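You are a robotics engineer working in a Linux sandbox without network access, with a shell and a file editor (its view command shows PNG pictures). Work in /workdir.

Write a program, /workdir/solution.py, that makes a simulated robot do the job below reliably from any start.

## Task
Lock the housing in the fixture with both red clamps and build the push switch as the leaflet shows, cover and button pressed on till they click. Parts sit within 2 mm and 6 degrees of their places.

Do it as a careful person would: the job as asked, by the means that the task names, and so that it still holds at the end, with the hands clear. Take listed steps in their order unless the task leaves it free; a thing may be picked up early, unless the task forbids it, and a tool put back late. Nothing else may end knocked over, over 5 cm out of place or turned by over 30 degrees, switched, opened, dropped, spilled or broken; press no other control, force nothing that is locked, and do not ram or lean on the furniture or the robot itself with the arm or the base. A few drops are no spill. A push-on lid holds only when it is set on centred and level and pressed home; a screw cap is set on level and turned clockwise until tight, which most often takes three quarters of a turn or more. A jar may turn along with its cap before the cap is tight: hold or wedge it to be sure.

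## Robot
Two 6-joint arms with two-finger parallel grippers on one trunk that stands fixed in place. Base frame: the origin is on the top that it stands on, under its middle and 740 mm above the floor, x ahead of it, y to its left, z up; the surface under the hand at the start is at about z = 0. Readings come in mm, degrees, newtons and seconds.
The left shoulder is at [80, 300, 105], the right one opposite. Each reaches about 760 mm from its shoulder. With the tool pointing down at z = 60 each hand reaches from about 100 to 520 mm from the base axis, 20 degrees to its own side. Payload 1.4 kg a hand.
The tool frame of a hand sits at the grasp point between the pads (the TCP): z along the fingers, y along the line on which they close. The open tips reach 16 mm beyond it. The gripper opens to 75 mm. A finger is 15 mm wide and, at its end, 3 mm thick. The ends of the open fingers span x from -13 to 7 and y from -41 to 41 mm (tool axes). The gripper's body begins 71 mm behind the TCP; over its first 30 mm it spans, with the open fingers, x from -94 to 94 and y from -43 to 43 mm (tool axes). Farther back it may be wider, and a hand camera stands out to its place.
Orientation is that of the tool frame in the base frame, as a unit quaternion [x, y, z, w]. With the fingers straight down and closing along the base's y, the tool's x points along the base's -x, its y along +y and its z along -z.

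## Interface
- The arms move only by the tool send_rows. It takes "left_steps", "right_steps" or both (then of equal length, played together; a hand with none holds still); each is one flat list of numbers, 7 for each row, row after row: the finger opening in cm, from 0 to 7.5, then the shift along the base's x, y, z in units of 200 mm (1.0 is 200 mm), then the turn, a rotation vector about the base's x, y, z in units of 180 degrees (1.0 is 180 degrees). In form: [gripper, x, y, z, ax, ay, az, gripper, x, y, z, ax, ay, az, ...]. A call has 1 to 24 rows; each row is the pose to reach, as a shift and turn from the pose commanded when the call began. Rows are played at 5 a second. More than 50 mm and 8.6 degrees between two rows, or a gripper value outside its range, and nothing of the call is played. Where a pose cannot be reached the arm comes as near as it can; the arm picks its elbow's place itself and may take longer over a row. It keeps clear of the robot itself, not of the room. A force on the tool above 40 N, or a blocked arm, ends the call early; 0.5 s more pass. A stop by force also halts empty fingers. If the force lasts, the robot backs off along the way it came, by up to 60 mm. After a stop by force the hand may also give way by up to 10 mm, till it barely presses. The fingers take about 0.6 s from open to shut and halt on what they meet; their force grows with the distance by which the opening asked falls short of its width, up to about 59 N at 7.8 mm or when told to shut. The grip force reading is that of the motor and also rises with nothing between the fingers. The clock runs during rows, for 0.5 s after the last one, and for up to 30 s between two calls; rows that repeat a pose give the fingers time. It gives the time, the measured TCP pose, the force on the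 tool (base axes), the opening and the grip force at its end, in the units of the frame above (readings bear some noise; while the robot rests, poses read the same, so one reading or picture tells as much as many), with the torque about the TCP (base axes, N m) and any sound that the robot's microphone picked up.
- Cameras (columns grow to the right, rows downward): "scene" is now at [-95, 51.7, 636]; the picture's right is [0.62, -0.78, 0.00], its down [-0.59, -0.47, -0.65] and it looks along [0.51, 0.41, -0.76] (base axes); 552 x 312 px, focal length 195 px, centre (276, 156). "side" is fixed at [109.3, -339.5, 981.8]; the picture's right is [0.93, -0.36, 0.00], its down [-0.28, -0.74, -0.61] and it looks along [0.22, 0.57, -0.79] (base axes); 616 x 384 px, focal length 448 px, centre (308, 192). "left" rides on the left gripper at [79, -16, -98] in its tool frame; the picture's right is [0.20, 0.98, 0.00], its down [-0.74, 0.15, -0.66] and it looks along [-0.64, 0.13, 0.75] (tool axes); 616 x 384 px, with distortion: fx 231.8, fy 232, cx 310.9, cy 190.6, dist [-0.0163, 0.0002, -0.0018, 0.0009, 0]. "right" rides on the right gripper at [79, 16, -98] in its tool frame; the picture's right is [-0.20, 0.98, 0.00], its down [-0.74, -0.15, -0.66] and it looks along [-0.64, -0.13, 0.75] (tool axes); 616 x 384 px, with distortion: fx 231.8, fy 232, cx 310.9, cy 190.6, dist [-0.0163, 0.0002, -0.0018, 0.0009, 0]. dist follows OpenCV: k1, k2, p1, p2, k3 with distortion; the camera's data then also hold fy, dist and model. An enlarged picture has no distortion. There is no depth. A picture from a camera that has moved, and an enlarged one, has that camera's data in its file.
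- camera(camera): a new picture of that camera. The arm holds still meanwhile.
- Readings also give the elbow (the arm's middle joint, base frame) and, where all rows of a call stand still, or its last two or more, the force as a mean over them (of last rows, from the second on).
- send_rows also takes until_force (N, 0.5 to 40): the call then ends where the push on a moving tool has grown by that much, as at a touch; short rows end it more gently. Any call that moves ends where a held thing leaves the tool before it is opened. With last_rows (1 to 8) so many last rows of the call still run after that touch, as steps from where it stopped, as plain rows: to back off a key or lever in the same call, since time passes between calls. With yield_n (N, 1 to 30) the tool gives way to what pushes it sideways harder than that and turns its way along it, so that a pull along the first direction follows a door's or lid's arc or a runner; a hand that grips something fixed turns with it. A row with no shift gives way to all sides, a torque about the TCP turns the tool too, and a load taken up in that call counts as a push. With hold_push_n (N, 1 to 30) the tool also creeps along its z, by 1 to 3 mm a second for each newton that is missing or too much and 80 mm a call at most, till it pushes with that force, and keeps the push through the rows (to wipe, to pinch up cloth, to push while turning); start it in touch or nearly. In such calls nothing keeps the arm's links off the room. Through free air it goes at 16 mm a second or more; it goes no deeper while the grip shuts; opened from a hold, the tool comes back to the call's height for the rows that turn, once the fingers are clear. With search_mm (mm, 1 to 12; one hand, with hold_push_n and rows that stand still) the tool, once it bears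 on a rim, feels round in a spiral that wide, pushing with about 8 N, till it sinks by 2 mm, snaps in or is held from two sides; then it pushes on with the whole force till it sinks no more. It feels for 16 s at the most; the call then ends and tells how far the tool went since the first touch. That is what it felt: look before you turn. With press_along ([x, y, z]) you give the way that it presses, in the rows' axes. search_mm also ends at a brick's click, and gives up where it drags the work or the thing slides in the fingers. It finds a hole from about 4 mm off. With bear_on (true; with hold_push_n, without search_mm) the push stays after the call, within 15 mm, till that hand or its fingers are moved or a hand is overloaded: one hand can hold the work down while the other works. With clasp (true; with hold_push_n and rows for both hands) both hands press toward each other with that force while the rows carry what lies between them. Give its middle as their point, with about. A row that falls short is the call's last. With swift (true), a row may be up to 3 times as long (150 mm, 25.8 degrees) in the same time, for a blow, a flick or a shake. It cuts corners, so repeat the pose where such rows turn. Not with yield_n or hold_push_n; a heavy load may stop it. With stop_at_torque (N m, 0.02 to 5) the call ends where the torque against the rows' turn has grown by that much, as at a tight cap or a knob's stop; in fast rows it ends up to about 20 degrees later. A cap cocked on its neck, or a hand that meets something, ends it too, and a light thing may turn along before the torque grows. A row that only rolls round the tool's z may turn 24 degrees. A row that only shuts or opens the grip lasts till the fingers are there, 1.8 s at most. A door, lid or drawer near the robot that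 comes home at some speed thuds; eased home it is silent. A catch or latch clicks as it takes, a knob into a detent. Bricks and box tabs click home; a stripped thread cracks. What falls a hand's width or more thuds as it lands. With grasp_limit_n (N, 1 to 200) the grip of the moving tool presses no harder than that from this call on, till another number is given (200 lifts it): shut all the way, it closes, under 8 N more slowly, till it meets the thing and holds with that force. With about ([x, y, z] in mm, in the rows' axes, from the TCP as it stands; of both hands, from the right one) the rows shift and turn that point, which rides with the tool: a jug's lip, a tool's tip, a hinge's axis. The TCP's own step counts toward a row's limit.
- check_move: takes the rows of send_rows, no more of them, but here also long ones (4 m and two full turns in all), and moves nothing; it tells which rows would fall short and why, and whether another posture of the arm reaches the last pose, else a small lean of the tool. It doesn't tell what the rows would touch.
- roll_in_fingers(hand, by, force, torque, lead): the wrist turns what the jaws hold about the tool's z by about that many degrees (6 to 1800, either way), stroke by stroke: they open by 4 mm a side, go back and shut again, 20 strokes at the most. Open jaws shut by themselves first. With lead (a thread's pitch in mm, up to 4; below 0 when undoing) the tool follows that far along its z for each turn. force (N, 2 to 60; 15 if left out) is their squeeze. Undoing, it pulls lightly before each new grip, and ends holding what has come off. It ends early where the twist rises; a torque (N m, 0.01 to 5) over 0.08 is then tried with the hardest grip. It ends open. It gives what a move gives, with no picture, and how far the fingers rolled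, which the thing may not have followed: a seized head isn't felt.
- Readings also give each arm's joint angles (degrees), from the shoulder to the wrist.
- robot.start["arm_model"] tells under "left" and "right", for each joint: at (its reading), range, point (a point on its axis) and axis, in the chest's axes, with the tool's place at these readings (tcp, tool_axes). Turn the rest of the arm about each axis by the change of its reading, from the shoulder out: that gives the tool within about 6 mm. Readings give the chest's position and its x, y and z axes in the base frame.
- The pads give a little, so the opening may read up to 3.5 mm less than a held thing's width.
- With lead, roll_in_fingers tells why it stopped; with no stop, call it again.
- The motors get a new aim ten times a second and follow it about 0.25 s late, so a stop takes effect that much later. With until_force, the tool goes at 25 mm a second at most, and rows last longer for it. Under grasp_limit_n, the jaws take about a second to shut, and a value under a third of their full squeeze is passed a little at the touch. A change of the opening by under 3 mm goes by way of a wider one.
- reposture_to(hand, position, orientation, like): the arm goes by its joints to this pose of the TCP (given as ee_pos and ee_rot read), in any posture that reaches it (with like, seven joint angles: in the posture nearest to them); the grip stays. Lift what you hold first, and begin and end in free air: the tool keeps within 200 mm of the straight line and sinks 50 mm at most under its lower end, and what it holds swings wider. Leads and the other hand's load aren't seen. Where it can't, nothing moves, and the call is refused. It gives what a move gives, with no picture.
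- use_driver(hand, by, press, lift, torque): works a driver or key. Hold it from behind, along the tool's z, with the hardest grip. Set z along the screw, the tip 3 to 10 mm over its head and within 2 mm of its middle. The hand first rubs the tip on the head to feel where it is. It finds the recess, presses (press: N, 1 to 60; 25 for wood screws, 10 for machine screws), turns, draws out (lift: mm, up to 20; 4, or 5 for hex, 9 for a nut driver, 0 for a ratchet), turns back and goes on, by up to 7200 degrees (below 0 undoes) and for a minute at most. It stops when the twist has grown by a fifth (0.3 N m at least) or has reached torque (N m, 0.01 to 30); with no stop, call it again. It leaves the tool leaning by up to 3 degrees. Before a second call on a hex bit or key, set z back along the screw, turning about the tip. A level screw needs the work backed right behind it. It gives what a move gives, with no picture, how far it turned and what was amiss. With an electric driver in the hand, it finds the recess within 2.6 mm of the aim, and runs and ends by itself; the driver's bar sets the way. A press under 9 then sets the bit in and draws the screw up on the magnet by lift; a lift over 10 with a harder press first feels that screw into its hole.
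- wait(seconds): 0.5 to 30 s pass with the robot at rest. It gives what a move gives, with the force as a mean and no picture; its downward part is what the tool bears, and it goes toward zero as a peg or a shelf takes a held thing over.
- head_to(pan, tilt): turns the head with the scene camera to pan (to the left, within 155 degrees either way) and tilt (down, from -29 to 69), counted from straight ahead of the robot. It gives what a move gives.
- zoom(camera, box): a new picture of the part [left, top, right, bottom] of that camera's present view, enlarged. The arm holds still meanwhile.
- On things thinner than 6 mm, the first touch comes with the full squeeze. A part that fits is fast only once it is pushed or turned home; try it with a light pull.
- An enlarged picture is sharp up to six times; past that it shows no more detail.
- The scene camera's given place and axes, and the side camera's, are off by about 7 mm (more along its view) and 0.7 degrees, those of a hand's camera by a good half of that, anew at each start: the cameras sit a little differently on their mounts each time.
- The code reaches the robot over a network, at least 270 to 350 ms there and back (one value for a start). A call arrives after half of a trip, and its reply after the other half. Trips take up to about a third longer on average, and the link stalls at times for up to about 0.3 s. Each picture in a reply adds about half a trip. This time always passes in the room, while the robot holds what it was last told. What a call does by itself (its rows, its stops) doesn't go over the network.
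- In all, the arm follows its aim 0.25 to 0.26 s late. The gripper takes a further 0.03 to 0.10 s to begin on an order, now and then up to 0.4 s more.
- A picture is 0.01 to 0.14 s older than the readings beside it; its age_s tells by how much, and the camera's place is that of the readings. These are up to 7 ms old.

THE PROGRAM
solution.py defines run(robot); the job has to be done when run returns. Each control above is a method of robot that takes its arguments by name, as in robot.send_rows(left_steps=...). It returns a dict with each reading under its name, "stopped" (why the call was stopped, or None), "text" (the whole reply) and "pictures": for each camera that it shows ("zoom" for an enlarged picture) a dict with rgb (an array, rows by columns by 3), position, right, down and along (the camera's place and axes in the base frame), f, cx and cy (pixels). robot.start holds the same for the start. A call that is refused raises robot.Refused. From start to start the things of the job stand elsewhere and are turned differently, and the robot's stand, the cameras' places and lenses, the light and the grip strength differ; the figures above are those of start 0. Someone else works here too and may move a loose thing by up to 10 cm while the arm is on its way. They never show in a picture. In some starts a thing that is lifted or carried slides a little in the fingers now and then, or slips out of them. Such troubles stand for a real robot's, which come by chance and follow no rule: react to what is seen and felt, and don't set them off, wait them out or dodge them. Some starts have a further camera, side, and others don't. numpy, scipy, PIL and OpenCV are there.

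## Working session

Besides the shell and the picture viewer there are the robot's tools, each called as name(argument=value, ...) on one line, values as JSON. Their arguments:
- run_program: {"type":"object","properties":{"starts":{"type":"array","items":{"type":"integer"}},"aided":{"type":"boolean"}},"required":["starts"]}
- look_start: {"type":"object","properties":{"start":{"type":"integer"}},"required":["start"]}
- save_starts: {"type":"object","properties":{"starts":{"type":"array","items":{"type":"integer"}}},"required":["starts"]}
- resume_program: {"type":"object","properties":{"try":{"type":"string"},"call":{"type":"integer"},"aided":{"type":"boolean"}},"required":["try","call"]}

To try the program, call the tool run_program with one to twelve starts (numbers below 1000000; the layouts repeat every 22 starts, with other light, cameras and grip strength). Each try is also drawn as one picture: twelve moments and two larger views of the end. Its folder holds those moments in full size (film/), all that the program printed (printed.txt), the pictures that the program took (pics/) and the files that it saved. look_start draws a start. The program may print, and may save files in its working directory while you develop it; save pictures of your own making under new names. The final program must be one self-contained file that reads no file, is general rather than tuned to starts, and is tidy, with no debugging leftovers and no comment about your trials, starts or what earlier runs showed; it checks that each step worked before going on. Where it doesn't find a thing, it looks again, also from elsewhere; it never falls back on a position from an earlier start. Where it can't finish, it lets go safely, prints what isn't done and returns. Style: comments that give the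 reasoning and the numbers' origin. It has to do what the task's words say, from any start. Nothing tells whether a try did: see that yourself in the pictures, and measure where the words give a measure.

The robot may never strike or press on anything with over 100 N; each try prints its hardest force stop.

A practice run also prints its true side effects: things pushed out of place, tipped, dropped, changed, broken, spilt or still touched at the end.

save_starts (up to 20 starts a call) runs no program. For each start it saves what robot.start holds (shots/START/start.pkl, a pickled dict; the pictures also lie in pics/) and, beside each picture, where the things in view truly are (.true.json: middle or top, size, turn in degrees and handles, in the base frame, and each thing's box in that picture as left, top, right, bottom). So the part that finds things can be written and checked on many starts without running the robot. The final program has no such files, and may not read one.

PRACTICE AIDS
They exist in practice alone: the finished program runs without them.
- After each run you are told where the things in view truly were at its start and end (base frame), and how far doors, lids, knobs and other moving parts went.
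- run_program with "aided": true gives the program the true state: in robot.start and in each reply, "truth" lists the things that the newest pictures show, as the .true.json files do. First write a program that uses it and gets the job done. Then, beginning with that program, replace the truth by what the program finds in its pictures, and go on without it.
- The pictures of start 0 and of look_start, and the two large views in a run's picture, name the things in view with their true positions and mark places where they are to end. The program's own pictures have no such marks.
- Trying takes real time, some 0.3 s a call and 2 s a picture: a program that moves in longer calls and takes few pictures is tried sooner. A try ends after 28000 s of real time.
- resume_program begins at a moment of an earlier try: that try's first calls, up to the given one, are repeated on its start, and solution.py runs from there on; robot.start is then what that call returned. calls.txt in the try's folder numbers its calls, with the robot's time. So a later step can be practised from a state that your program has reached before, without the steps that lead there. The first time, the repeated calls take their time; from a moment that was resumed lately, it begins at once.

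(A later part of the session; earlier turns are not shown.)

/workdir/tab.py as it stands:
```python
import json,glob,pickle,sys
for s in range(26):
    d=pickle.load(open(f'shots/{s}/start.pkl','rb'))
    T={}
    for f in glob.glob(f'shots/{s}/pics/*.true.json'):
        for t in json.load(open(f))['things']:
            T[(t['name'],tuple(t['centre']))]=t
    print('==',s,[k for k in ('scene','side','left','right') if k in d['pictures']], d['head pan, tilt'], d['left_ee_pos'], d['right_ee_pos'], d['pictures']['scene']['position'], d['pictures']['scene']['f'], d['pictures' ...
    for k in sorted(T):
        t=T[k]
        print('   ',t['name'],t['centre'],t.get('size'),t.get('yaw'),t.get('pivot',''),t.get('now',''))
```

```bash
cd /workdir && cat parts/80_handling.py; cat lib.py harness.py; cat solution.py
```

```text
# ======================================================================================
# Picking up, setting down and fitting
# ======================================================================================

# A seat lies in the frame of its base.  On the way down the part's foot passes the gates, where it
# first has to be in line with something; the depth is how far down the fingers may take hold.
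Seat = namedtuple("Seat", "base x y z gates depth")
SEATS = {
    "housing": Seat("fixture", 0, 0, NEST_FLOOR, (NEST_TOP,), 8.5),
    "contact unit": Seat("housing", 0, -7, 7, (HOUSING_TOP,), 9),
    "orange terminal": Seat("housing", -34, -7, 7, (HOUSING_TOP,), 9),
    "green terminal": Seat("housing", 34, -7, 7, (HOUSING_TOP,), 9),
    "first cord grip": Seat("housing", -34, 17, 7, (HOUSING_TOP,), 8),
    "second cord grip": Seat("housing", 34, 17, 7, (HOUSING_TOP,), 8),
    "lamp": Seat("housing", 0, 17, 7, (HOUSING_TOP,), 12),
    "cover": Seat("housing", 0, 0, 17, (28, HOUSING_TOP), 13),
    "button": Seat("housing", 0, -7, 38, (45,), 10),
}
PAD = np.array([0, 0, TIP - 4])         # the middle of the part of the pads that grips
GRIP_FORCE = 35

# The tool's pose in the part, the part's width between the pads, and how awkward the hold is.
Grasp = namedtuple("Grasp", "T width cost")


def pinch(point, yaw, pitch):
    """The tool with its pads at a point, closing along y turned by the yaw, leaning about that line."""
    R = rot_z(yaw) @ rot_y(pitch) @ DOWN
    return pose(R, point - R @ PAD)


def grasps(kind, rest, depth, pitches):
    """Ways to take a part that lies in this rest between the pads, down to a depth below its top."""
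    x, y, z = kind.size
    corners = apply(rest, lattice((-x / 2, x / 2), (-y / 2, y / 2), (0, z)))
    low, high, found = corners.min(0), corners.max(0), []
    for yaw in range(0, 360, 30 if kind.period == 0 and abs(rest[2, 2]) > 0.9 else 90):
        width = (high - low)[0 if yaw % 180 == 90 else 1]
        for pitch in pitches if width < FULL_OPENING - 12 else ():
            below_pad = 4 * np.cos(np.radians(pitch)) + 6 * abs(np.sin(np.radians(pitch)))
            point = np.r_[(low + high)[:2] / 2, max(high[2] - depth, 2.5) + below_pad]
            found.append(Grasp(inv(rest) @ pinch(point, yaw, pitch), width, (pitch / 25) ** 2))
    return found


class Handling(Cell):
    def seat(self, name, turn=0.0, z=None):
        seat = SEATS[name]
        return self.pose(seat.base) @ upright(seat.x, seat.y, turn, seat.z if z is None else z)

    def awkwardness(self, arm, poses, openings, solids, needed):
        """A cost for coming straight down to each tool pose; infinite where it cannot be done."""
        poses, openings = np.array(poses), np.array(openings)
        joints = np.stack([arm.solve(shift(z=z) @ poses) for z in (0, 14, 30)], 1)
        room = arm.room(joints).min(1)
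        costs = np.where(room > 1, 3 / (1 + np.abs(room)), np.inf)
        for opening in np.unique(openings):
            index = np.flatnonzero(np.isfinite(costs) & (openings == opening))
            if len(index):
                clear = self.clearance(arm, joints[index].reshape(-1, 6), opening, solids, floor=-5).reshape(-1, 3).min(1)
                costs[index] += 0.5 * np.maximum(12 - arm.guard(joints[index, 0], opening), 0)
                costs[index] += np.where(clear > needed, 2 / (1 + np.abs(clear - needed)), np.inf)
        return costs

    def pick_costs(self, arm, name, T, options):
        """Cost and finger opening for each grasp of a part at T; the fingers open wide where they can."""
        solids = self.solids((arm.side, name))
        best = np.full(len(options), np.inf), np.zeros(len(options))
        for gap, extra in ((16, 0), (8, 1.5)):
            openings = np.array([min(round(g.width + gap), FULL_OPENING) for g in options])
            costs = self.awkwardness(arm, [T @ g.T for g in options], openings, solids, 2.5) + [g.cost + extra for g in options]
            best = np.minimum(costs, best[0]), np.where(costs < best[0], openings, best[1])
        return best

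    def fitting_costs(self, arm, name, options):
        """Cost and best turn in its seat for each grasp."""
        period = kind_of(name).period or 30
        turns = np.arange(0, 360, period)
        poses = [self.seat(name, turn, SEATS[name].z + 3) @ g.T for g in options for turn in turns]
        costs = self.awkwardness(arm, poses, np.repeat([round(g.width + 4) for g in options], len(turns)),
                                 self.solids((arm.side, name)), 0.5).reshape(len(options), -1)
        return costs.min(1), turns[costs.argmin(1)]

    def close_on(self, arm, name, grasp, opening):
        """Come down over a thing, lining up by eye, and grip it.  Gives how far the hand came down."""
        def target():
            return self.pose(name) @ grasp.T

        lift = apply(self.pose(name), kind_of(name).corners)[:, 2].max() + 12 - apply(target(), (0, 0, TIP))[2]
        arm.grip = opening
        self.travel(arm, arm.solve(shift(z=lift) @ target()))
        self.confirm(arm, name)
        arm.settle(shift(z=lift) @ target(), within=2, height=4)
        arm.move(target())
        for _ in range(2):
            self.confirm(arm, name)
            if not arm.settle(target(), within=1.0):
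                break
        arm.set_fingers(0, grasp_limit_n=GRIP_FORCE)
        if not -5 < arm.opening - grasp.width < 2.5:
            arm.set_fingers(opening)
            arm.move(shift(z=lift) @ arm.T)
            raise Setback(f"the fingers did not close on the {name}")
        return lift

    def pick(self, arm, name, grasp, opening):
        lift = self.close_on(arm, name, grasp, opening)
        self.take_hold(arm, name, grasp)
        arm.move(shift(z=lift) @ arm.T)
        self.check_hold(arm)

    def clamp_angle(self, name):
        return -CLAMPS[name] * yaw_of(self.belief.value[name])

    def turn_clamp(self, arm, name):
        """Take a clamp by its wing and turn it toward shut, as far as one hold allows."""
        def clamp_at(angle):
            return self.pose("fixture") @ clamp_pose(CLAMPS[name], angle)

        angles = np.linspace(self.clamp_angle(name), 94, 13)
        options = [Grasp(pinch((0, 0, 88), yaw, pitch), 7.8, (pitch / 20) ** 2) for yaw in (90, 270) for pitch in range(-30, 31, 10)]
        costs = self.awkwardness(arm, [clamp_at(a) @ g.T for g in options for a in angles], np.full(len(options) * len(angles), 22),
                                 self.solids((arm.side, name)), 2.5).reshape(len(options), -1)
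        strokes = np.isfinite(costs).cumprod(1).sum(1)
        if strokes.max() < 2:
            raise Setback(f"the {name} is out of reach")
        best = min(np.flatnonzero(strokes == strokes.max()), key=lambda k: costs[k, :strokes[k]].max() + options[k].cost)
        lift = self.close_on(arm, name, options[best], 22)
        hold = inv(clamp_at(self.clamp_angle(name))) @ arm.T
        arm.move(*[clamp_at(a) @ hold for a in angles[1:strokes[best]]], touching=True)
        say("turned", fmt(inv(self.pose("fixture")) @ arm.T @ inv(hold)), self.robot.last[arm.side + "_wrist_force"], self.robot.last[arm.side + "_torque"], arm.opening)
        arm.relax()
        arm.set_fingers(22)
        self.belief.put(name, clamp_pose(CLAMPS[name], min(90, angles[strokes[best] - 1])), spread(0.3, 0.3, 0.3, 0.1, 0.1, 4), "fixture")
        arm.move(shift(z=lift) @ arm.T)
        self.look(arm, "fixture", name)

    def confirm(self, arm, name):
        if not self.look(arm, name)[0]:
            raise Setback(f"the {name} is not where it was")

    def take_hold(self, arm, name, grasp):
        """The pads have centred the part and turned it square to themselves."""
        T = self.belief.relative(arm.tool, name)[0]
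        pad = apply(grasp.T, PAD)
        square = Rotation.align_vectors([[0, 1, 0]], [T[:3, :3] @ grasp.T[:3, 1]])[0].as_matrix() @ T[:3, :3]
        T = pose(square, apply(T, pad) * (1, 0, 1) - square @ pad)
        A = adjoint(inv(T) @ shift(*PAD))
        self.belief.put(name, T, A @ spread(0.8, 0.4, 0.8, 0.7, 2, 0.7) @ A.T, arm.tool)
        arm.held = name

    def check_hold(self, arm, *others):
        """Measure how the part sits in the fingers now; it may have slid."""
        name = arm.held
        A = adjoint(inv(self.belief.value[name]) @ shift(*PAD))
        self.belief.loosen(name, A @ spread(0.5, 0.1, 0.5, 0.2, 1.5, 0.2) @ A.T)
        view = self.picture(arm, name, *others)
        seen = [self.measure(view, other) for other in others]
        if not self.measure(view, name):
            self.belief.loosen(name, A @ spread(3, 0.3, 3, 1, 10, 1) @ A.T)
            if not self.measure(view, name):
                raise Setback(f"the {name} cannot be made out in the fingers")
        return all(seen)

    def let_go(self, arm, base, T, doubt):
        """Open a little and rise; the part is then taken to lie at T in its base."""
        name = arm.held
        arm.relax()
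        arm.set_fingers(arm.opening + 7)
        self.belief.put(name, T, doubt, base)
        arm.held = None
        arm.move(shift(z=28) @ arm.T)

    def insert(self, arm, name, turn):
        """Lower the held part into its seat, lining it up by eye above each gate."""
        seat = SEATS[name]

        def tool_at(z):
            return self.seat(name, turn, z) @ inv(self.belief.value[name])

        def height():
            return self.belief.relative(seat.base, name)[0][2, 3]

        self.travel(arm, arm.solve(tool_at(seat.gates[0] + 22)))
        self.check_hold(arm, seat.base)
        for gate in seat.gates:
            for attempt in range(5):
                for look in range(4):
                    # The shoulder is level with the work, so alone it moves the part straight down,
                    # and the joints that would stir it sideways can stay stuck.
                    through = arm.solve(tool_at(gate - 1))
                    dip = np.eye(6)[1] * np.degrees(1 / norm(tool_at(gate)[:2, 3] - shoulder(arm.side)[:2]))
                    above = tool_frame(arm.side, through - 5.5 * dip) @ self.belief.value[arm.tool]
                    if not arm.settle(above, point=self.belief.value[name][:3, 3]) and look:
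                        break
                    if not self.check_hold(arm, seat.base):
                        raise Setback(f"the {seat.base} cannot be made out")
                say("entry", fmt(inv(self.seat(name, turn, gate)) @ self.pose(name)))
                path = [arm.joints + t * (height() - gate + 3) * dip for t in (0.5, 1)]
                if gate == seat.gates[-1]:
                    path += [arm.solve(tool_at(z)) for z in np.arange(gate - 6, seat.z - 12, -4)]
                arm.follow(path, touching=True)
                say("down", fmt(inv(self.seat(name, turn, 0)) @ self.pose(name)), self.robot.last[arm.side + "_wrist_force"])
                self.check_hold(arm, seat.base)
                say("seen", fmt(inv(self.seat(name, turn, 0)) @ self.pose(name)))
                if height() < gate - 1.5:
                    break
                arm.move(shift(z=8) @ arm.T, touching=True)
            else:
                raise Setback(f"the {name} does not go in")
        self.let_go(arm, seat.base, upright(seat.x, seat.y, turn, seat.z), spread(0.3, 0.3, 2, 0.7, 0.7, 0.7))
import sys,json,glob,pickle,time;sys.path.insert(0,'/workdir/src')
for f in sorted(glob.glob('/workdir/parts/*.py')): exec(compile(open(f).read(),f,'exec'))
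from dev import readlog
np.set_printoptions(precision=2,suppress=True,linewidth=170)
LAY={int(k):v for k,v in json.load(open('/workdir/layouts.json')).items()}
def truepose(s,name):
    if name=='fixture':
        a,b=[np.array(next(t for t in LAY[s] if t['name'].startswith(n))['pivot']) for n in('left sw','right sw')]
        return [upright(*((a+b)/2)[:2],np.degrees(np.arctan2(*(b-a)[1::-1])))]
    return [upright(*t['centre'][:2],t['yaw']) for t in LAY[s] if name in t['name'] and 'yaw' in t]
def scenepics(s):
    L=readlog(glob.glob(f'/workdir/runs/01[12]_start{s}')[0])
    return [r['pictures']['scene'] for n,k,r in L if n=='camera'][0],[r['pictures']['zoom'] for n,k,r in L if n=='zoom'],L
def mosaic(s):
    full,Z,L=scenepics(s);Z=Z[:9];T=[]
    for k,p in enumerate(Z):
        ref=full['rgb'][k//3*104:k//3*104+104,k%3*184:k%3*184+184].astype(float);sm=cv2.resize(p['rgb'],(184,104),interpolation=cv2.INTER_AREA).astype(float)
        T.append(np.clip(p['rgb']*np.median((ref+1)/(sm+1),(0,1)),0,255).astype('uint8'))
    return View({**Z[0],'rgb':np.vstack([np.hstack(T[j*3:j*3+3]) for j in range(3)])})
def draw(view,shape,T,others=(),k=2,col=(0,255,255),im=None):
    if im is None: im=cv2.resize(view.rgb[:,:,::-1],None,fx=k,fy=k,interpolation=cv2.INTER_CUBIC)
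    seen=seen_samples(view,shape,T,others)
    if seen.sum()==0: return im
    uv,n,J,sp=view.edges_of(shape,T,seen);o,sure=view.nearest_edges(uv,n,.8)
    for (u,v),s in zip((uv+.5)*k-.5,sure): cv2.circle(im,(int(round(u*8)),int(round(v*8))),6,col if s>.4 else (255,0,255),-1,cv2.LINE_AA,3)
    return im
def drawsolid(view,solid,im,k=2,col=(0,255,0)):
    uv=(view.project(solid.corners)+.5)*k-.5
    cv2.polylines(im,[cv2.convexHull(np.round(uv).astype(np.int32))],True,col,1,cv2.LINE_AA)
def crop(im,view,P,k,w,h):
    u,v=(view.project(np.array(P,float))*k).astype(int);im=cv2.copyMakeBorder(im,h,h,w,w,cv2.BORDER_CONSTANT);u=np.clip(u,0,im.shape[1]-2*w);v=np.clip(v,0,im.shape[0]-2*h);return im[v+h-h//2:v+h+h-h//2,u+w-w//2:u+w+w-w//2]
# dev only: tracing wrappers round the final-style parts
from lib import *
import lib,os,traceback
class Wrap:
    def __init__(s,robot):
        s._r=robot;s.start=robot.start;s.Refused=robot.Refused;s.n=0;s.last=robot.start;s.truth={};s.clock=0;s.note(robot.start)
    def note(s,r):
        s.clock=r.get('clock',s.clock)
        if r.get('truth'): s.truth=r['truth']
    def __getattr__(s,n):
        if n.startswith('_'): raise AttributeError(n)
        def call(**kw):
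            r=getattr(s._r,n)(**kw);s.n+=1;s.note(r)
            if 'clock' in r:
                s.last=r
                odd=[l for l in r['text'].splitlines() if not l.startswith(('clock','left_','right_','chest','head pan','left joints allow','right joints allow'))]
                if odd or r['stopped']: say('  TEXT',n,r['stopped'],' | '.join(odd)[:300])
            return r
        return call
    def __getstate__(s): return {k:v for k,v in s.__dict__.items() if k not in('_r','Refused','last')}
    def __setstate__(s,d): s.__dict__.update(d)
W=[None];T0=time.time();TRACE=[]
def say(*a):
    if not TRACE: TRACE.append(open('trace.txt','w'))
    print(f'[{W[0].n:3d}]',*a,file=TRACE[0],flush=True)
def wrap_robot(robot):
    TRACE.clear();W[0]=Wrap(robot);return W[0]
def fmt(T): return '(%.1f %.1f %.1f | %.1f %.1f %.1f)'%tuple(to_twist(T))
_fit=Cell.fit
def fit(self,view,name,expected=None):
    t=time.time();E=self.pose(name) if expected is None else expected;d=self.belief.doubt(view.camera,name)
    f=_fit(self,view,name,expected)
    say(f'   fit {name} sup {f.support:.2f} mer {f.merit:.2f} L{f.length:.0f} f{view.f:.0f} off',fmt(inv(E)@f.T),'sig %.1f %.1f'%(np.sqrt(np.trace(d[:3,:3])),np.sqrt(np.trace(d[3:,3:]))),f'{time.time()-t:.1f}s')
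    os.makedirs('fits',exist_ok=True);o=self.occluders(view,[name])
    if max(view.size)<1000:
        view.im=draw(view,kind_of(name).shape,f.T,o,im=getattr(view,'im',None));cv2.imwrite(f'fits/{W[0].n:03d}.jpg',view.im,[1,85])
    pickle.dump(dict(rgb=cv2.imencode('.png',view.rgb)[1],f=view.f,centre=view.centre,T=view.T,E=E,fit=f.T,doubt=d,others=[x for x in o if norm(x.middle-E[:3,3])<250],name=name),open(f'fits/{W[0].n:03d}_{name.split()[0]}.pkl','wb')) if os.path.exists('/workdir/KEEP') else None
    return f
Cell.fit=fit
_settle=Arm.settle
def settle(self,T,*a,**k):
    n=W[0].n;e0=fmt(inv(self.T)@T);r=_settle(self,T,*a,**k);say(f'   settle {e0} -> {fmt(inv(self.T)@T)} in {W[0].n-n}');return r
Arm.settle=settle
_travel=Cell.travel
def travel(self,arm,goal):
    t=time.time();r=_travel(self,arm,goal);say(f'   travel {arm.side} {np.round(goal)} err {np.round(arm.joints-goal,1)} {time.time()-t:.1f}s');return r
Cell.travel=travel
def checkpoint(obj,label):
    pickle.dump(obj,open(f'cp_{label}.pkl','wb'));say('CHECKPOINT',label,'call',W[0].n)
def restore(robot,path):
    obj=pickle.load(open(path,'rb'));w=obj.robot;w._r=robot;w.Refused=robot.Refused;w.last=robot.start;W[0]=w;TRACE.clear();return obj
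lib.say=say;lib.fmt=fmt
KEY={'contact unit':'contact','orange terminal':'orange','green terminal':'green','first cord grip':'cord','second cord grip':'cord'}
def seed(cell,S):
    B=cell.belief;rng=np.random.default_rng(0)
    for name in ['fixture','leaflet',*PARTS]:
        T=truepose(S,KEY.get(name,name))[name.startswith('second')]
        T=shift(*rng.normal(0,3,2))@T;B.put(name,T,level_spread(T,5,.3,.1,2));cell.known.add(name)
    for name,end in CLAMPS.items(): B.put(name,clamp_pose(end,0),spread(.3,.3,.3,.1,.1,2),'fixture');cell.known.add(name)
def fetch(cell,arm,name):
    B=cell.belief
    V=cell.viewpoints(arm,cell.pose(name)[:3,3],190,but=(name,));cell.travel(arm,V[0]);say(name,cell.look(arm,name),fmt(cell.pose(name)))
    G=grasps(kind_of(name),np.eye(4),SEATS[name].depth,(-30,-20,-10,0,10,20,30))
    p,op=cell.pick_costs(arm,name,cell.pose(name),G);f,turn=cell.fitting_costs(arm,name,G);k=np.argmin(p+f)
    say('grasp',k,fmt(G[k].T),op[k],turn[k],(p+f)[k])
    if not np.isfinite((p+f)[k]): return None
    cell.pick(arm,name,G[k],op[k]);say('held',arm.opening,fmt(inv(B.value[name])))
    return turn[k]
import sys;sys.path.insert(0,'/workdir')
from harness import *
N=[0]
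def run(robot):
    cell=restore(robot,'/workdir/runs/020_start9/cp_lamp.pkl');B=cell.belief;arm=cell.arms['left']
    lg=Handling.let_go
    def let_go(self,arm,base,T,doubt):
        name=arm.held;T0=arm.T;n=N[0]
        for d in range(10,60,8):
            if arm.sounds[n:]: break
            arm.follow([arm.solve(shift(z=-d)@T0)],touching=True)
            say('push',d,fmt(B.relative('housing',name)[0]),self.robot.last['left_wrist_force'],arm.opening,arm.sounds[n:])
            if arm.sounds[n:]: break
        self.check_hold(arm,'fixture');say('seen',fmt(B.relative('housing',name)[0]))
        lg(self,arm,base,T,doubt)
    Handling.let_go=let_go
    try:
        for name in list(PARTS)[7:]:
            turn=fetch(cell,arm,name);N[0]=len(arm.sounds);checkpoint(cell,'got'+name)
            cell.insert(arm,name,turn);say(cell.look(arm,'fixture','housing',name),fmt(B.value[name]),arm.sounds)
            checkpoint(cell,name.split()[0])
    except Setback as e: say('SETBACK',e)
```

```bash
cd /workdir && cat t4.py; echo ------; cat t3.py; echo -----; cat t7.py; echo ----; python3 tab.py | head -60; ls runs
```

```text
from lib import *
from kin import joints as kj,camtool
def arms(L):
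    r=[r for n,k,r in L if n=='send_rows'][-1];out=fixed_solids()
    for side in SIDES: out+=arm_solids(side,kj(side,r[side+'_joint angles']),75,camtool(side))
    return out
cams=pickle.load(open('v/scenecams.pkl','rb'))
KEY={'contact unit':'contact','orange terminal':'orange','green terminal':'green','cord grip':'cord'}
if __name__=='__main__':
  for s in map(int,sys.argv[1:]):
    v=mosaic(s);L=scenepics(s)[2];S=Search(v,arms(L));line=f'{s}: ';t=time.time()
    B=Belief();B.read['head']=v.given;B.put('cam',np.eye(4),spread(6,6,9,.5,.5,.5),'head')
    wall=None
    def allowed(P):
        ok=(P[:,0]>-80)&(np.hypot(P[:,0]-60,np.abs(P[:,1])-300)<820)
        if name in('fixture','leaflet'): return ok&(np.hypot(P[:,0],P[:,1])<800)
        return ok&(P@wall[0]<wall[1])
    for name,k in KINDS.items():
        def cov(T):
            B.put(name,T,level_spread(T,100,.3,.1,30));return B.doubt('cam',name)
        res=[];big=name in('fixture','leaflet')
        for p in S.patches(k,k.coloured[:,2].mean(),(350,0),750,allowed)[:3 if big else 5]:
            h=np.degrees(np.arctan2(p[1],p[0]))-90
            f=S.locate(k,p,130 if name=='leaflet' else 8 if big else .45*k.radius,k.rests()[:1],cov,(h-70,h+70) if name=='leaflet' else None)
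            if f: res.append(f)
        res.sort(key=lambda f:-f.support-f.score)
        Ts=truepose(s,KEY.get(name,name));line+=f' {name[:4]} '
        shown=0
        for f in res:
            d=min([norm((f.T-T)[:2,3]) for T in Ts]+[999])
            if d<(50 if big else 30): line+=f'[{f.support*100:.0f} {f.score*100:.0f} d{d:.0f}]'
            elif f.support+f.score>1.1: line+=f'<{f.support*100:.0f} {f.score*100:.0f} L{f.length:.0f} @{f.T[0,3]:.0f},{f.T[1,3]:.0f}>'
        if big:
            f=res[0];cov(f.T);B.observe('cam',name,f.T,f.information,f.pull,spread(*([1]*3+[.3]*3 if name=='fixture' else [5]*3+[2]*3)));v.T=B.pose('cam');S.others=S.others+[x.moved(B.pose(name)) for x in k.shape.solids]
        if name=='leaflet': n=B.pose('fixture')[:3,1];wall=n,(apply(B.pose('leaflet'),k.corners)@n).max()
    print(line,f'{time.time()-t:.0f}s',flush=True)
------
from harness import *
for S in range(22):
    if S==6: continue
    st=pickle.load(open(f'shots/{S}/start.pkl','rb'));c=Handling(type('R',(),dict(start=st)));seed(c,S)
    side='right' if S in(18,21) else 'left';arm=c.arms[side];o='left' if side=='right' else 'right';c.belief.read[o]=PARKED;line=f'{S}: ';t=time.time()
    for name in PARTS:
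        G=grasps(kind_of(name),np.eye(4),SEATS[name].depth,(-30,-20,-10,0,10,20,30))
        p,op=c.pick_costs(arm,name,c.pose(name),G);f,turn=c.fitting_costs(arm,name,G)
        line+=f'{name[:4]} {p.min():.1f}/{f.min():.1f}/{(p+f).min():.1f}  '
        c.belief.put(name,upright(SEATS[name].x,SEATS[name].y,0,SEATS[name].z),spread(1,1,1,1,1,1),SEATS[name].base)
    print(line,f'{time.time()-t:.1f}')
-----
from harness import *
v=View(scenepics(9)[0]);st=pickle.load(open('shots/9/start.pkl','rb'));c=Handling(type('R',(),dict(start=st)))
print(v.eye)
for post in ([-44,22,-22],[-44,37,-30]):
  for h in (0,30,45,60,75,90):
    hid=[]
    for S in range(22):
        O=list(STAND)+[s.moved(truepose(S,n)[0]) for n in('fixture','leaflet') for s in KINDS[n].shape.solids]
        for side,sg in SIDES.items(): O+=arm_solids(side,np.array([sg*h,*post,0,0.]),75,c.arms[side].mount)
        for t in LAY[S]:
            if 'yaw' in t and t['name']!='leaflet':
                P=np.array(t['centre'])+lattice((-8,8),(-8,8),[0,8])
                if (hidden(P,v.eye,O)|~v.inside(v.project(P))).mean()>.4: hid.append(S)
    print(post,h,len(hid),hid)
----
== 0 ['scene', 'side', 'left', 'right'] [38.5, 49.2] [397.7, 294.5, 122.2] [306.4, -295.6, 128.2] [-95.   51.7 636. ] 195.2 231.8
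    button cap [203.0, 67.0, 8.0] [24.0, 24.0, 15.0] 105.0  
    contact unit [488.0, 197.0, 20.0] [26.0, 29.0, 39.0] -150.0  
    cord grip [215.0, 177.0, 12.0] [22.0, 9.0, 24.0] -44.0  
    cord grip [415.0, 125.0, 12.0] [22.0, 9.0, 24.0] 173.0  
    green load terminal [214.0, -23.0, 13.0] [22.0, 29.0, 25.0] -57.0  
    leaflet [538.0, -27.0, 133.0] [420.0, 193.0, 265.0] -136.0  
    left swing clamp [442.0, 270.0, 83.0] None None [444.0, 267.0, 71.0] 0.0
    long switch housing [477.0, 576.0, 11.0] [132.0, 56.0, 22.0] 173.0  
    orange mains terminal [598.0, 337.0, 13.0] [22.0, 29.0, 25.0] 164.0  
    pilot lamp [683.0, 332.0, 16.0] [12.0, 12.0, 32.0] 21.0  
    right swing clamp [324.0, 152.0, 83.0] None None [327.0, 150.0, 71.0] 0.0
    switch cover [207.0, 296.0, 10.0] [104.0, 56.0, 19.0] -114.0  
== 1 ['scene', 'side', 'left', 'right'] [10.1, 52.2] [398.3, 294.4, 123.0] [310.8, -294.8, 183.1] [-81.3  14.  631.7] 190.8 231.8
    button cap [361.0, 24.0, 8.0] [24.0, 24.0, 15.0] 51.0  
    contact unit [590.0, 338.0, 20.0] [26.0, 29.0, 39.0] -142.0  
    cord grip [88.0, 141.0, 12.0] [22.0, 9.0, 24.0] 165.0  
    cord grip [126.0, 33.0, 12.0] [22.0, 9.0, 24.0] 142.0  
    green load terminal [138.0, 244.0, 13.0] [22.0, 29.0, 25.0] 112.0  
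    leaflet [491.0, -89.0, 133.0] [420.0, 193.0, 265.0] -130.0  
    left swing clamp [371.0, 199.0, 83.0] None None [373.0, 197.0, 71.0] 0.0
    long switch housing [637.0, 475.0, 11.0] [132.0, 56.0, 22.0] -94.0  
    orange mains terminal [592.0, 257.0, 13.0] [22.0, 29.0, 25.0] 140.0  
    pilot lamp [491.0, 246.0, 16.0] [12.0, 12.0, 32.0] 105.0  
    right swing clamp [253.0, 82.0, 83.0] None None [256.0, 79.0, 71.0] 0.0
    switch cover [185.0, -47.0, 10.0] [104.0, 56.0, 19.0] 39.0  
== 2 ['scene', 'side', 'left', 'right'] [4.1, 56.5] [398.3, 294.2, 123.5] [308.5, -295.4, 129.2] [-85.2   5.3 625.9] 254.9 231.8
    button cap [145.0, -41.0, 8.0] [24.0, 24.0, 15.0] 166.0  
    contact unit [200.0, 350.0, 20.0] [26.0, 29.0, 39.0] -30.0  
    cord grip [141.0, 106.0, 12.0] [22.0, 9.0, 24.0] 14.0  
    cord grip [160.0, 62.0, 12.0] [22.0, 9.0, 24.0] -110.0  
    green load terminal [293.0, 239.0, 13.0] [22.0, 29.0, 25.0] 84.0  
    leaflet [581.0, -19.0, 133.0] [420.0, 193.0, 265.0] -141.0  
    left swing clamp [406.0, 234.0, 83.0] None None [409.0, 232.0, 71.0] 0.0
    long switch housing [644.0, 481.0, 11.0] [132.0, 56.0, 22.0] -33.0  
    orange mains terminal [440.0, 376.0, 13.0] [22.0, 29.0, 25.0] -13.0  
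    right swing clamp [289.0, 117.0, 83.0] None None [291.0, 115.0, 71.0] 0.0
    switch cover [319.0, -12.0, 10.0] [104.0, 56.0, 19.0] 61.0  
== 3 ['scene', 'side', 'left', 'right'] [30.8, 60.5] [185.6, 627.6, 118.4] [308.8, -295.4, 129.8] [-99.8  35.9 620.9] 221.5 231.8
    button cap [81.0, -125.0, 8.0] [24.0, 24.0, 15.0] -103.0  
    contact unit [709.0, 512.0, 20.0] [26.0, 29.0, 39.0] -78.0  
    cord grip [264.0, -31.0, 12.0] [22.0, 9.0, 24.0] -114.0  
    cord grip [370.0, 44.0, 12.0] [22.0, 9.0, 24.0] 140.0  
    green load terminal [291.0, 254.0, 13.0] [22.0, 29.0, 25.0] -45.0  
    leaflet [562.0, -23.0, 133.0] [420.0, 193.0, 265.0] -136.0  
    long switch housing [577.0, 428.0, 11.0] [132.0, 56.0, 22.0] 150.0  
    orange mains terminal [468.0, 590.0, 13.0] [22.0, 29.0, 25.0] 151.0  
    pilot lamp [470.0, 404.0, 16.0] [12.0, 12.0, 32.0] -81.0  
    right swing clamp [324.0, 152.0, 83.0] None None [327.0, 150.0, 71.0] 0.0
    switch cover [154.0, 56.0, 10.0] [104.0, 56.0, 19.0] 165.0  
== 4 ['scene', 'side', 'left', 'right'] [19.7, 67.9] [396.9, 294.6, 116.5] [398.0, -294.7, 122.3] [-103.5   20.3  612.4] 192.5 231.8
    button cap [359.0, 108.0, 8.0] [24.0, 24.0, 15.0] 68.0  
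    contact unit [139.0, 241.0, 20.0] [26.0, 29.0, 39.0] 44.0  
    cord grip [174.0, 89.0, 12.0] [22.0, 9.0, 24.0] -45.0  
    cord grip [290.0, -134.0, 12.0] [22.0, 9.0, 24.0] -104.0  
    green load terminal [390.0, 179.0, 13.0] [22.0, 29.0, 25.0] 148.0  
    leaflet [546.0, -3.0, 133.0] [420.0, 193.0, 265.0] -93.0  
    left swing clamp [271.0, 253.0, 83.0] None None [275.0, 253.0, 71.0] 0.0
    long switch housing [367.0, 518.0, 11.0] [132.0, 56.0, 22.0] -26.0  
    orange mains terminal [200.0, 550.0, 13.0] [22.0, 29.0, 25.0] -154.0  
002_start1
004_start0
005_start0
006_start0
007_start0
008_start0
009_start0
010_start0
011_start0
011_start1
011_start10
011_start2
011_start3
011_start4
011_start5
011_start6
011_start7
011_start8
011_start9
012_start11
012_start12
012_start13
012_start14
012_start15
012_start16
012_start17
012_start18
012_start19
012_start20
012_start21
013_start0
014_start13
015_start0
015_start13
016_start13
016_start2
017_start13
018_start9
019_start9
020_start9
021_start9
022_start9
023_start9
024_start9
025_start9
026_start9
027_start9
028_start9
029_start9Traceback (most recent call last):
  File "/workdir/tab.py", line 11, in <module>
    print('   ',t['name'],t['centre'],t.get('size'),t.get('yaw'),t.get('pivot',''),t.get('now',''))
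    ~~~~~^^^^^^^^^^^^^^^^^^^^^^^^^^^^^^^^^^^^^^^^^^^^^^^^^^^^^^^^^^^^^^^^^^^^^^^^^^^^^^^^^^^^^^^^^^
BrokenPipeError: [Errno 32] Broken pipe
```

View /workdir/start0/pics/000_side.png

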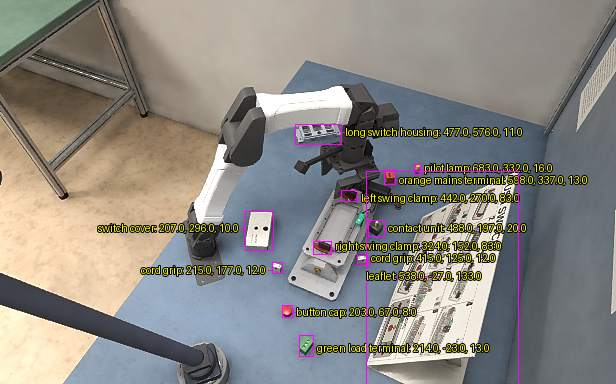

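```bash
cd /workdir && ls runs/019_start9 | head -20; cat runs/019_start9/solution.py 2>/dev/null | head -50; head -70 runs/019_start9/trace.txt | cut -c1-200
```

```text
calls.txt
cp_housing.pkl
cp_looked.pkl
cp_picked.pkl
film
film.png
fits
pics
printed.txt
solution.py
trace.txt
import sys;sys.path.insert(0,'/workdir')
from harness import *
def run(robot):
    r=wrap_robot(robot);cell=Handling(r);B=cell.belief;S=9
    seed(cell,S);arm=cell.arms['left'];other=cell.arms['right']
    try:
        cell.park(other)
        arm.get_in_step();say('calib',cell.calibrate_camera(arm))
        for off in((0,0),(-70,0),(70,0),(0,0)):
            V=cell.viewpoints(arm,apply(cell.pose('fixture'),(*off,66)),190,but=('fixture',))
            cell.travel(arm,V[0 if off!=(0,0) or r.n<15 else 4]);say(cell.look(arm,'fixture',*CLAMPS),fmt(cell.pose('fixture')),B.value['left'])
        checkpoint(cell,'looked')
        name='housing'
        V=cell.viewpoints(arm,cell.pose(name)[:3,3],190,but=(name,));cell.travel(arm,V[0]);say(cell.look(arm,name),fmt(cell.pose(name)))
        G=grasps(kind_of(name),np.eye(4),SEATS[name].depth,(-30,-20,-10,0,10,20,30))
        p,op=cell.pick_costs(arm,name,cell.pose(name),G);f,turn=cell.fitting_costs(arm,name,G);k=np.argmin(p+f)
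        say('grasp',k,fmt(G[k].T),op[k],turn[k])
        cell.pick(arm,name,G[k],op[k]);say('held',arm.opening,fmt(inv(B.value[name])))
        checkpoint(cell,'picked')
        cell.insert(arm,name,turn[k]);say(cell.look(arm,'fixture',name),fmt(B.value[name]))
        checkpoint(cell,'housing')
    except Setback as e: say('SETBACK',e)
[  2]    travel right [  0. -44.  37. -30.   0.   0.] err [-0.3 -1.2  0.   0.1 -0.1  0.2] 2.8s
[  5] calib True
[  6]    travel left [-28.   1.   9. -15.  -0.  -3.] err [ 0.5 -0.8  0.1 -0.1 -0.1 -0.6] 2.8s
[  7]    fit fixture sup 0.66 mer 0.64 L2571 f232 off (-1.4 -11.3 2.2 | -4.7 -1.1 1.4) sig 30.1 5.5 1.0s
[  7]    fit left clamp sup 0.55 mer 0.55 L468 f232 off (-0.3 0.0 -0.2 | 0.1 0.1 -0.2) sig 0.9 2.0 0.2s
[  7]    fit right clamp sup 0.41 mer 0.41 L332 f232 off (0.1 0.1 0.1 | -0.0 0.0 0.0) sig 0.8 2.0 0.3s
[  7] [np.True_, np.True_, np.False_] (282.0 171.5 0.0 | -0.0 0.0 -89.6) [-1.6  -1.28  0.79 -3.15  2.82  0.19 -0.05  0.11 -0.02 -0.  ]
[  8]    travel left [-11.  -4.  13. -14.  -1.  -4.] err [ 0.2  0.1 -0.8  0.6 -0.1  0. ] 3.1s
[  9]    fit fixture sup 0.70 mer 0.70 L4077 f287 off (1.0 0.3 -0.4 | -0.1 0.3 0.0) sig 3.6 0.7 0.8s
[  9]    fit left clamp sup 0.61 mer 0.61 L482 f287 off (0.2 0.0 -0.3 | 0.0 -0.1 0.1) sig 0.6 0.5 0.1s
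[  9]    fit right clamp sup 0.54 mer 0.54 L533 f287 off (-0.1 -0.1 -0.4 | 0.0 -0.0 0.1) sig 0.7 2.0 0.3s
[  9] [np.True_, np.True_, np.True_] (284.2 170.4 0.0 | -0.0 0.0 -89.9) [-1.56 -1.04  0.61 -3.29  2.76 -0.1  -0.03  0.08 -0.04  0.  ]
[ 10]    travel left [-48.   9.  -1. -14.   1. -53.] err [ 0.  -0.4  0.7 -0.8 -0.1  0.2] 3.6s
[ 11]    fit fixture sup 0.67 mer 0.66 L1167 f232 off (-0.2 -2.6 1.6 | -0.2 -0.7 -0.0) sig 5.4 1.1 0.6s
[ 11]    fit left clamp sup 0.00 mer 0.00 L0 f232 off (0.0 0.0 0.0 | 0.0 0.0 0.0) sig 0.8 0.5 0.1s
[ 11]    fit right clamp sup 0.47 mer 0.47 L319 f232 off (0.2 0.0 -0.2 | 0.0 -0.0 0.1) sig 0.7 0.7 0.1s
[ 11] [np.True_, np.False_, np.True_] (285.0 170.9 0.0 | -0.0 0.0 -90.4) [-1.6  -1.03  0.45 -3.43  2.98 -0.53  0.05  0.07  0.01 -0.02]
[ 12]    travel left [-37.   0.   9. -15.   0. -53.] err [ 0.1 -0.9  1.2 -0.7 -0.  -0.4] 2.7s
[ 13]    fit fixture sup 0.75 mer 0.75 L2457 f326 off (-1.1 -0.3 0.1 | -0.4 0.2 0.1) sig 2.8 0.7 1.5s
[ 13]    fit left clamp sup 0.00 mer 0.00 L0 f326 off (0.0 0.0 0.0 | 0.0 0.0 0.0) sig 0.6 0.4 0.1s
[ 13]    fit right clamp sup 0.55 mer 0.55 L164 f326 off (0.0 -0.0 -0.1 | 0.0 0.0 -0.0) sig 0.6 0.6 0.1s
[ 13] [np.True_, np.False_, np.True_] (284.9 170.9 0.0 | -0.0 0.0 -90.4) [-1.62 -1.33  0.54 -3.54  2.94 -0.59  0.08  0.08  0.01 -0.02]
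[ 13] CHECKPOINT looked call 13
[ 14]    travel left [ 76.  -4.  29. -30.   1. -78.] err [ 0.3 -0.8 -0.2 -0.3  0.8  0.1] 5.0s
[ 15]    fit housing sup 0.63 mer 0.58 L3619 f442 off (-9.9 -15.0 3.2 | -1.2 -0.9 -0.5) sig 9.1 2.4 0.8s
[ 15] [np.True_] (83.0 553.6 0.1 | 0.0 -0.0 141.4)
[ 15] grasp 3 (0.0 0.0 22.9 | 0.0 180.0 0.0) 72.0 0
[ 16]    travel left [ 92.   5.  26. -31.   0.  49.] err [ 0.1  0.2  0.2 -0.3  0.1 -0.4] 3.8s
[ 17]    fit housing sup 0.65 mer 0.60 L3404 f392 off (0.7 -1.5 2.7 | 0.5 -2.2 0.6) sig 4.5 1.2 0.7s
[ 18]    settle (2.3 -3.4 -2.8 | 0.3 -1.8 -0.8) -> (2.0 -0.5 0.5 | -0.1 0.1 0.3) in 1
[ 20]    fit housing sup 0.58 mer 0.57 L3685 f372 off (0.3 0.3 0.3 | 0.1 -0.3 -0.1) sig 1.9 0.6 1.1s
[ 21]    settle (-1.7 -0.3 -0.1 | -0.1 0.0 0.4) -> (-1.2 0.2 -0.2 | -0.2 0.1 0.3) in 1
[ 22]    fit housing sup 0.57 mer 0.57 L3884 f392 off (0.1 0.1 -0.0 | 0.1 0.0 -0.0) sig 0.5 0.3 0.2s
[ 23]    settle (-1.9 -0.4 -0.5 | -0.1 0.0 0.4) -> (0.4 0.6 -1.0 | -0.2 0.5 0.3) in 1
[ 26]    fit housing sup 0.61 mer 0.60 L3421 f368 off (0.9 0.5 0.3 | 0.3 -0.1 -0.2) sig 1.6 2.7 0.8s
[ 26] held 55.4 (-0.5 -0.3 21.5 | -0.4 179.6 -0.4)
[ 26] CHECKPOINT picked call 26
[ 28]    travel left [-36.   2.  16. -18.  -1. -53.] err [ 0.7 -0.4  0.5 -0.3 -0.4 -0.2] 9.4s
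[ 29]    fit fixture sup 0.62 mer 0.62 L1514 f338 off (-1.0 -0.9 -2.0 | 0.3 -0.0 -0.1) sig 4.0 1.0 0.7s
[ 29]    fit housing sup 0.57 mer 0.56 L3101 f338 off (0.0 -0.3 0.1 | -0.3 -0.2 -0.2) sig 0.8 1.6 0.6s
[ 31]    settle (-0.7 -1.4 21.4 | -1.2 0.8 0.4) -> (-0.2 -0.1 0.6 | 0.2 0.0 0.1) in 2
[ 32]    fit fixture sup 0.58 mer 0.58 L1885 f322 off (-0.1 -1.0 -0.2 | -0.4 0.1 0.1) sig 1.7 0.5 0.8s
[ 32]    fit housing sup 0.53 mer 0.52 L2882 f322 off (0.3 -0.1 -0.0 | -0.1 -0.5 -0.2) sig 0.8 1.6 0.6s
[ 32]    settle (-0.1 -0.4 0.7 | 0.5 0.6 -0.1) -> (-0.1 -0.4 0.7 | 0.5 0.6 -0.1) in 0
[ 32] entry (0.5 1.2 4.7 | 1.4 -1.3 -0.1)
[ 33] down (0.5 -0.2 61.3 | 0.2 0.0 -0.1) [4.1, -2.3, 15.0]
[ 34]    fit fixture sup 0.63 mer 0.62 L2164 f310 off (0.5 0.1 -0.3 | -0.2 0.1 0.0) sig 1.1 0.4 1.1s
[ 34]    fit housing sup 0.60 mer 0.60 L2595 f310 off (0.0 -0.1 0.3 | -0.0 -0.3 -0.1) sig 0.8 1.6 0.6s
[ 34] seen (0.2 -0.1 61.8 | 0.3 -0.3 -0.2)
[ 38]    fit fixture sup 0.59 mer 0.59 L2667 f339 off (-0.2 -0.8 0.0 | -0.2 0.2 -0.1) sig 1.9 0.5 1.1s
[ 38]    fit housing sup 0.57 mer 0.56 L2715 f339 off (0.1 0.4 0.4 | -0.4 -1.0 -0.3) sig 2.1 1.2 1.3s
[ 38] [np.True_, np.True_] (0.1 0.2 59.4 | -0.3 -1.0 -0.3)
[ 38] CHECKPOINT housing call 38
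```

```bash
cd /workdir && sed -n 70,150p runs/019_start9/trace.txt | cut -c1-170; tail -5 runs/019_start9/calls.txt | cut -c1-200; tail -3 runs/020_start9/calls.txt | cut -c1-200; cat src/kin.py | head -40
```

```text
34 74.1 s zoom
35 77.6 s send_rows
36 79.4 s send_rows
37 81.6 s send_rows
38 82.2 s zoom
248 492.4 s send_rows
249 494.5 s send_rows
250 494.8 s zoom
import numpy as np
from scipy.spatial.transform import Rotation as Rot
def Rx(d):
    c,s=np.cos(np.radians(d)),np.sin(np.radians(d)); return np.array([[1,0,0],[0,c,-s],[0,s,c]])
def Ry(d):
    c,s=np.cos(np.radians(d)),np.sin(np.radians(d)); return np.array([[c,0,s],[0,1,0],[-s,0,c]])
def Rz(d):
    c,s=np.cos(np.radians(d)),np.sin(np.radians(d)); return np.array([[c,-s,0],[s,c,0],[0,0,1]])
def pose(R=None,p=(0,0,0)):
    T=np.eye(4)
    if R is not None: T[:3,:3]=R
    T[:3,3]=p
    return T
def inv(T): return pose(T[:3,:3].T,-T[:3,:3].T@T[:3,3])
DOWN=np.diag([-1.,1,-1])
BASE={'left':np.array([60,300,105.]),'right':np.array([60,-300,105.])}
LO=np.array([-148,-88,-88,-178,-88,-118.]);HI=np.array([148,118,85,-2,88,118.])
def chain(side,a):
    T1=pose(Rz(a[0]),BASE[side]);T2=T1@pose(Ry(a[1]),(20,0,0));T3=T2@pose(Ry(a[2]),(0,0,264))
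    T4=T3@pose(Ry(a[3]),(245,0,60));T5=T4@pose(Rx(a[4]),(0,0,-74));T6=T5@pose(Rz(a[5]))
    return [T1,T2,T3,T4,T5,T6,T6@pose(DOWN,(-44,0,-166.3))]
def fk(side,a): return chain(side,a)[-1]
def ik(side,T):
    W=T[:3,3]-T[:3,:3]@[44,0,166.3]-BASE[side]
    a1=np.degrees(np.arctan2(W[1],W[0]))
    M=Rz(-a1)@T[:3,:3]@DOWN
    th=np.arctan2(M[0,2],M[2,2]);a5=np.degrees(np.arcsin(np.clip(-M[1,2],-1,1)));a6=np.degrees(np.arctan2(M[1,0],M[1,1]))
    r=np.hypot(W[0],W[1])+74*np.sin(th)-20;z=W[2]+74*np.cos(th)
    d=np.hypot(r,z);l=np.hypot(245,60)
    if d>264+l-1e-6 or d<30: return None
    a2=90-np.degrees(np.arctan2(z,r)+np.arccos((d*d+264**2-l*l)/(2*d*264)))
    a3=90+np.degrees(np.arctan2(60,245)-np.arccos((264**2+l*l-d*d)/(2*264*l)))
    return np.array([a1,a2,a3,np.degrees(th)-a2-a3,a5,a6])
def margin(a): return -99 if a is None else min((a-LO).min(),(HI-a).min())
def joints(side,q):
    s=1 if side=='left' else -1
    return np.array([-s*q[0],q[1],q[3]-90,q[4]-90,s*(q[5]-90),s*q[6]])
def camtool(side):
    s=1 if side=='left' else -1
    R=Rot.from_matrix(np.array([[.2028*s,.9792,-.0005],[-.7385,.153*s,-.6568],[-.643,.133*s,.7543]]).T).as_matrix()
```

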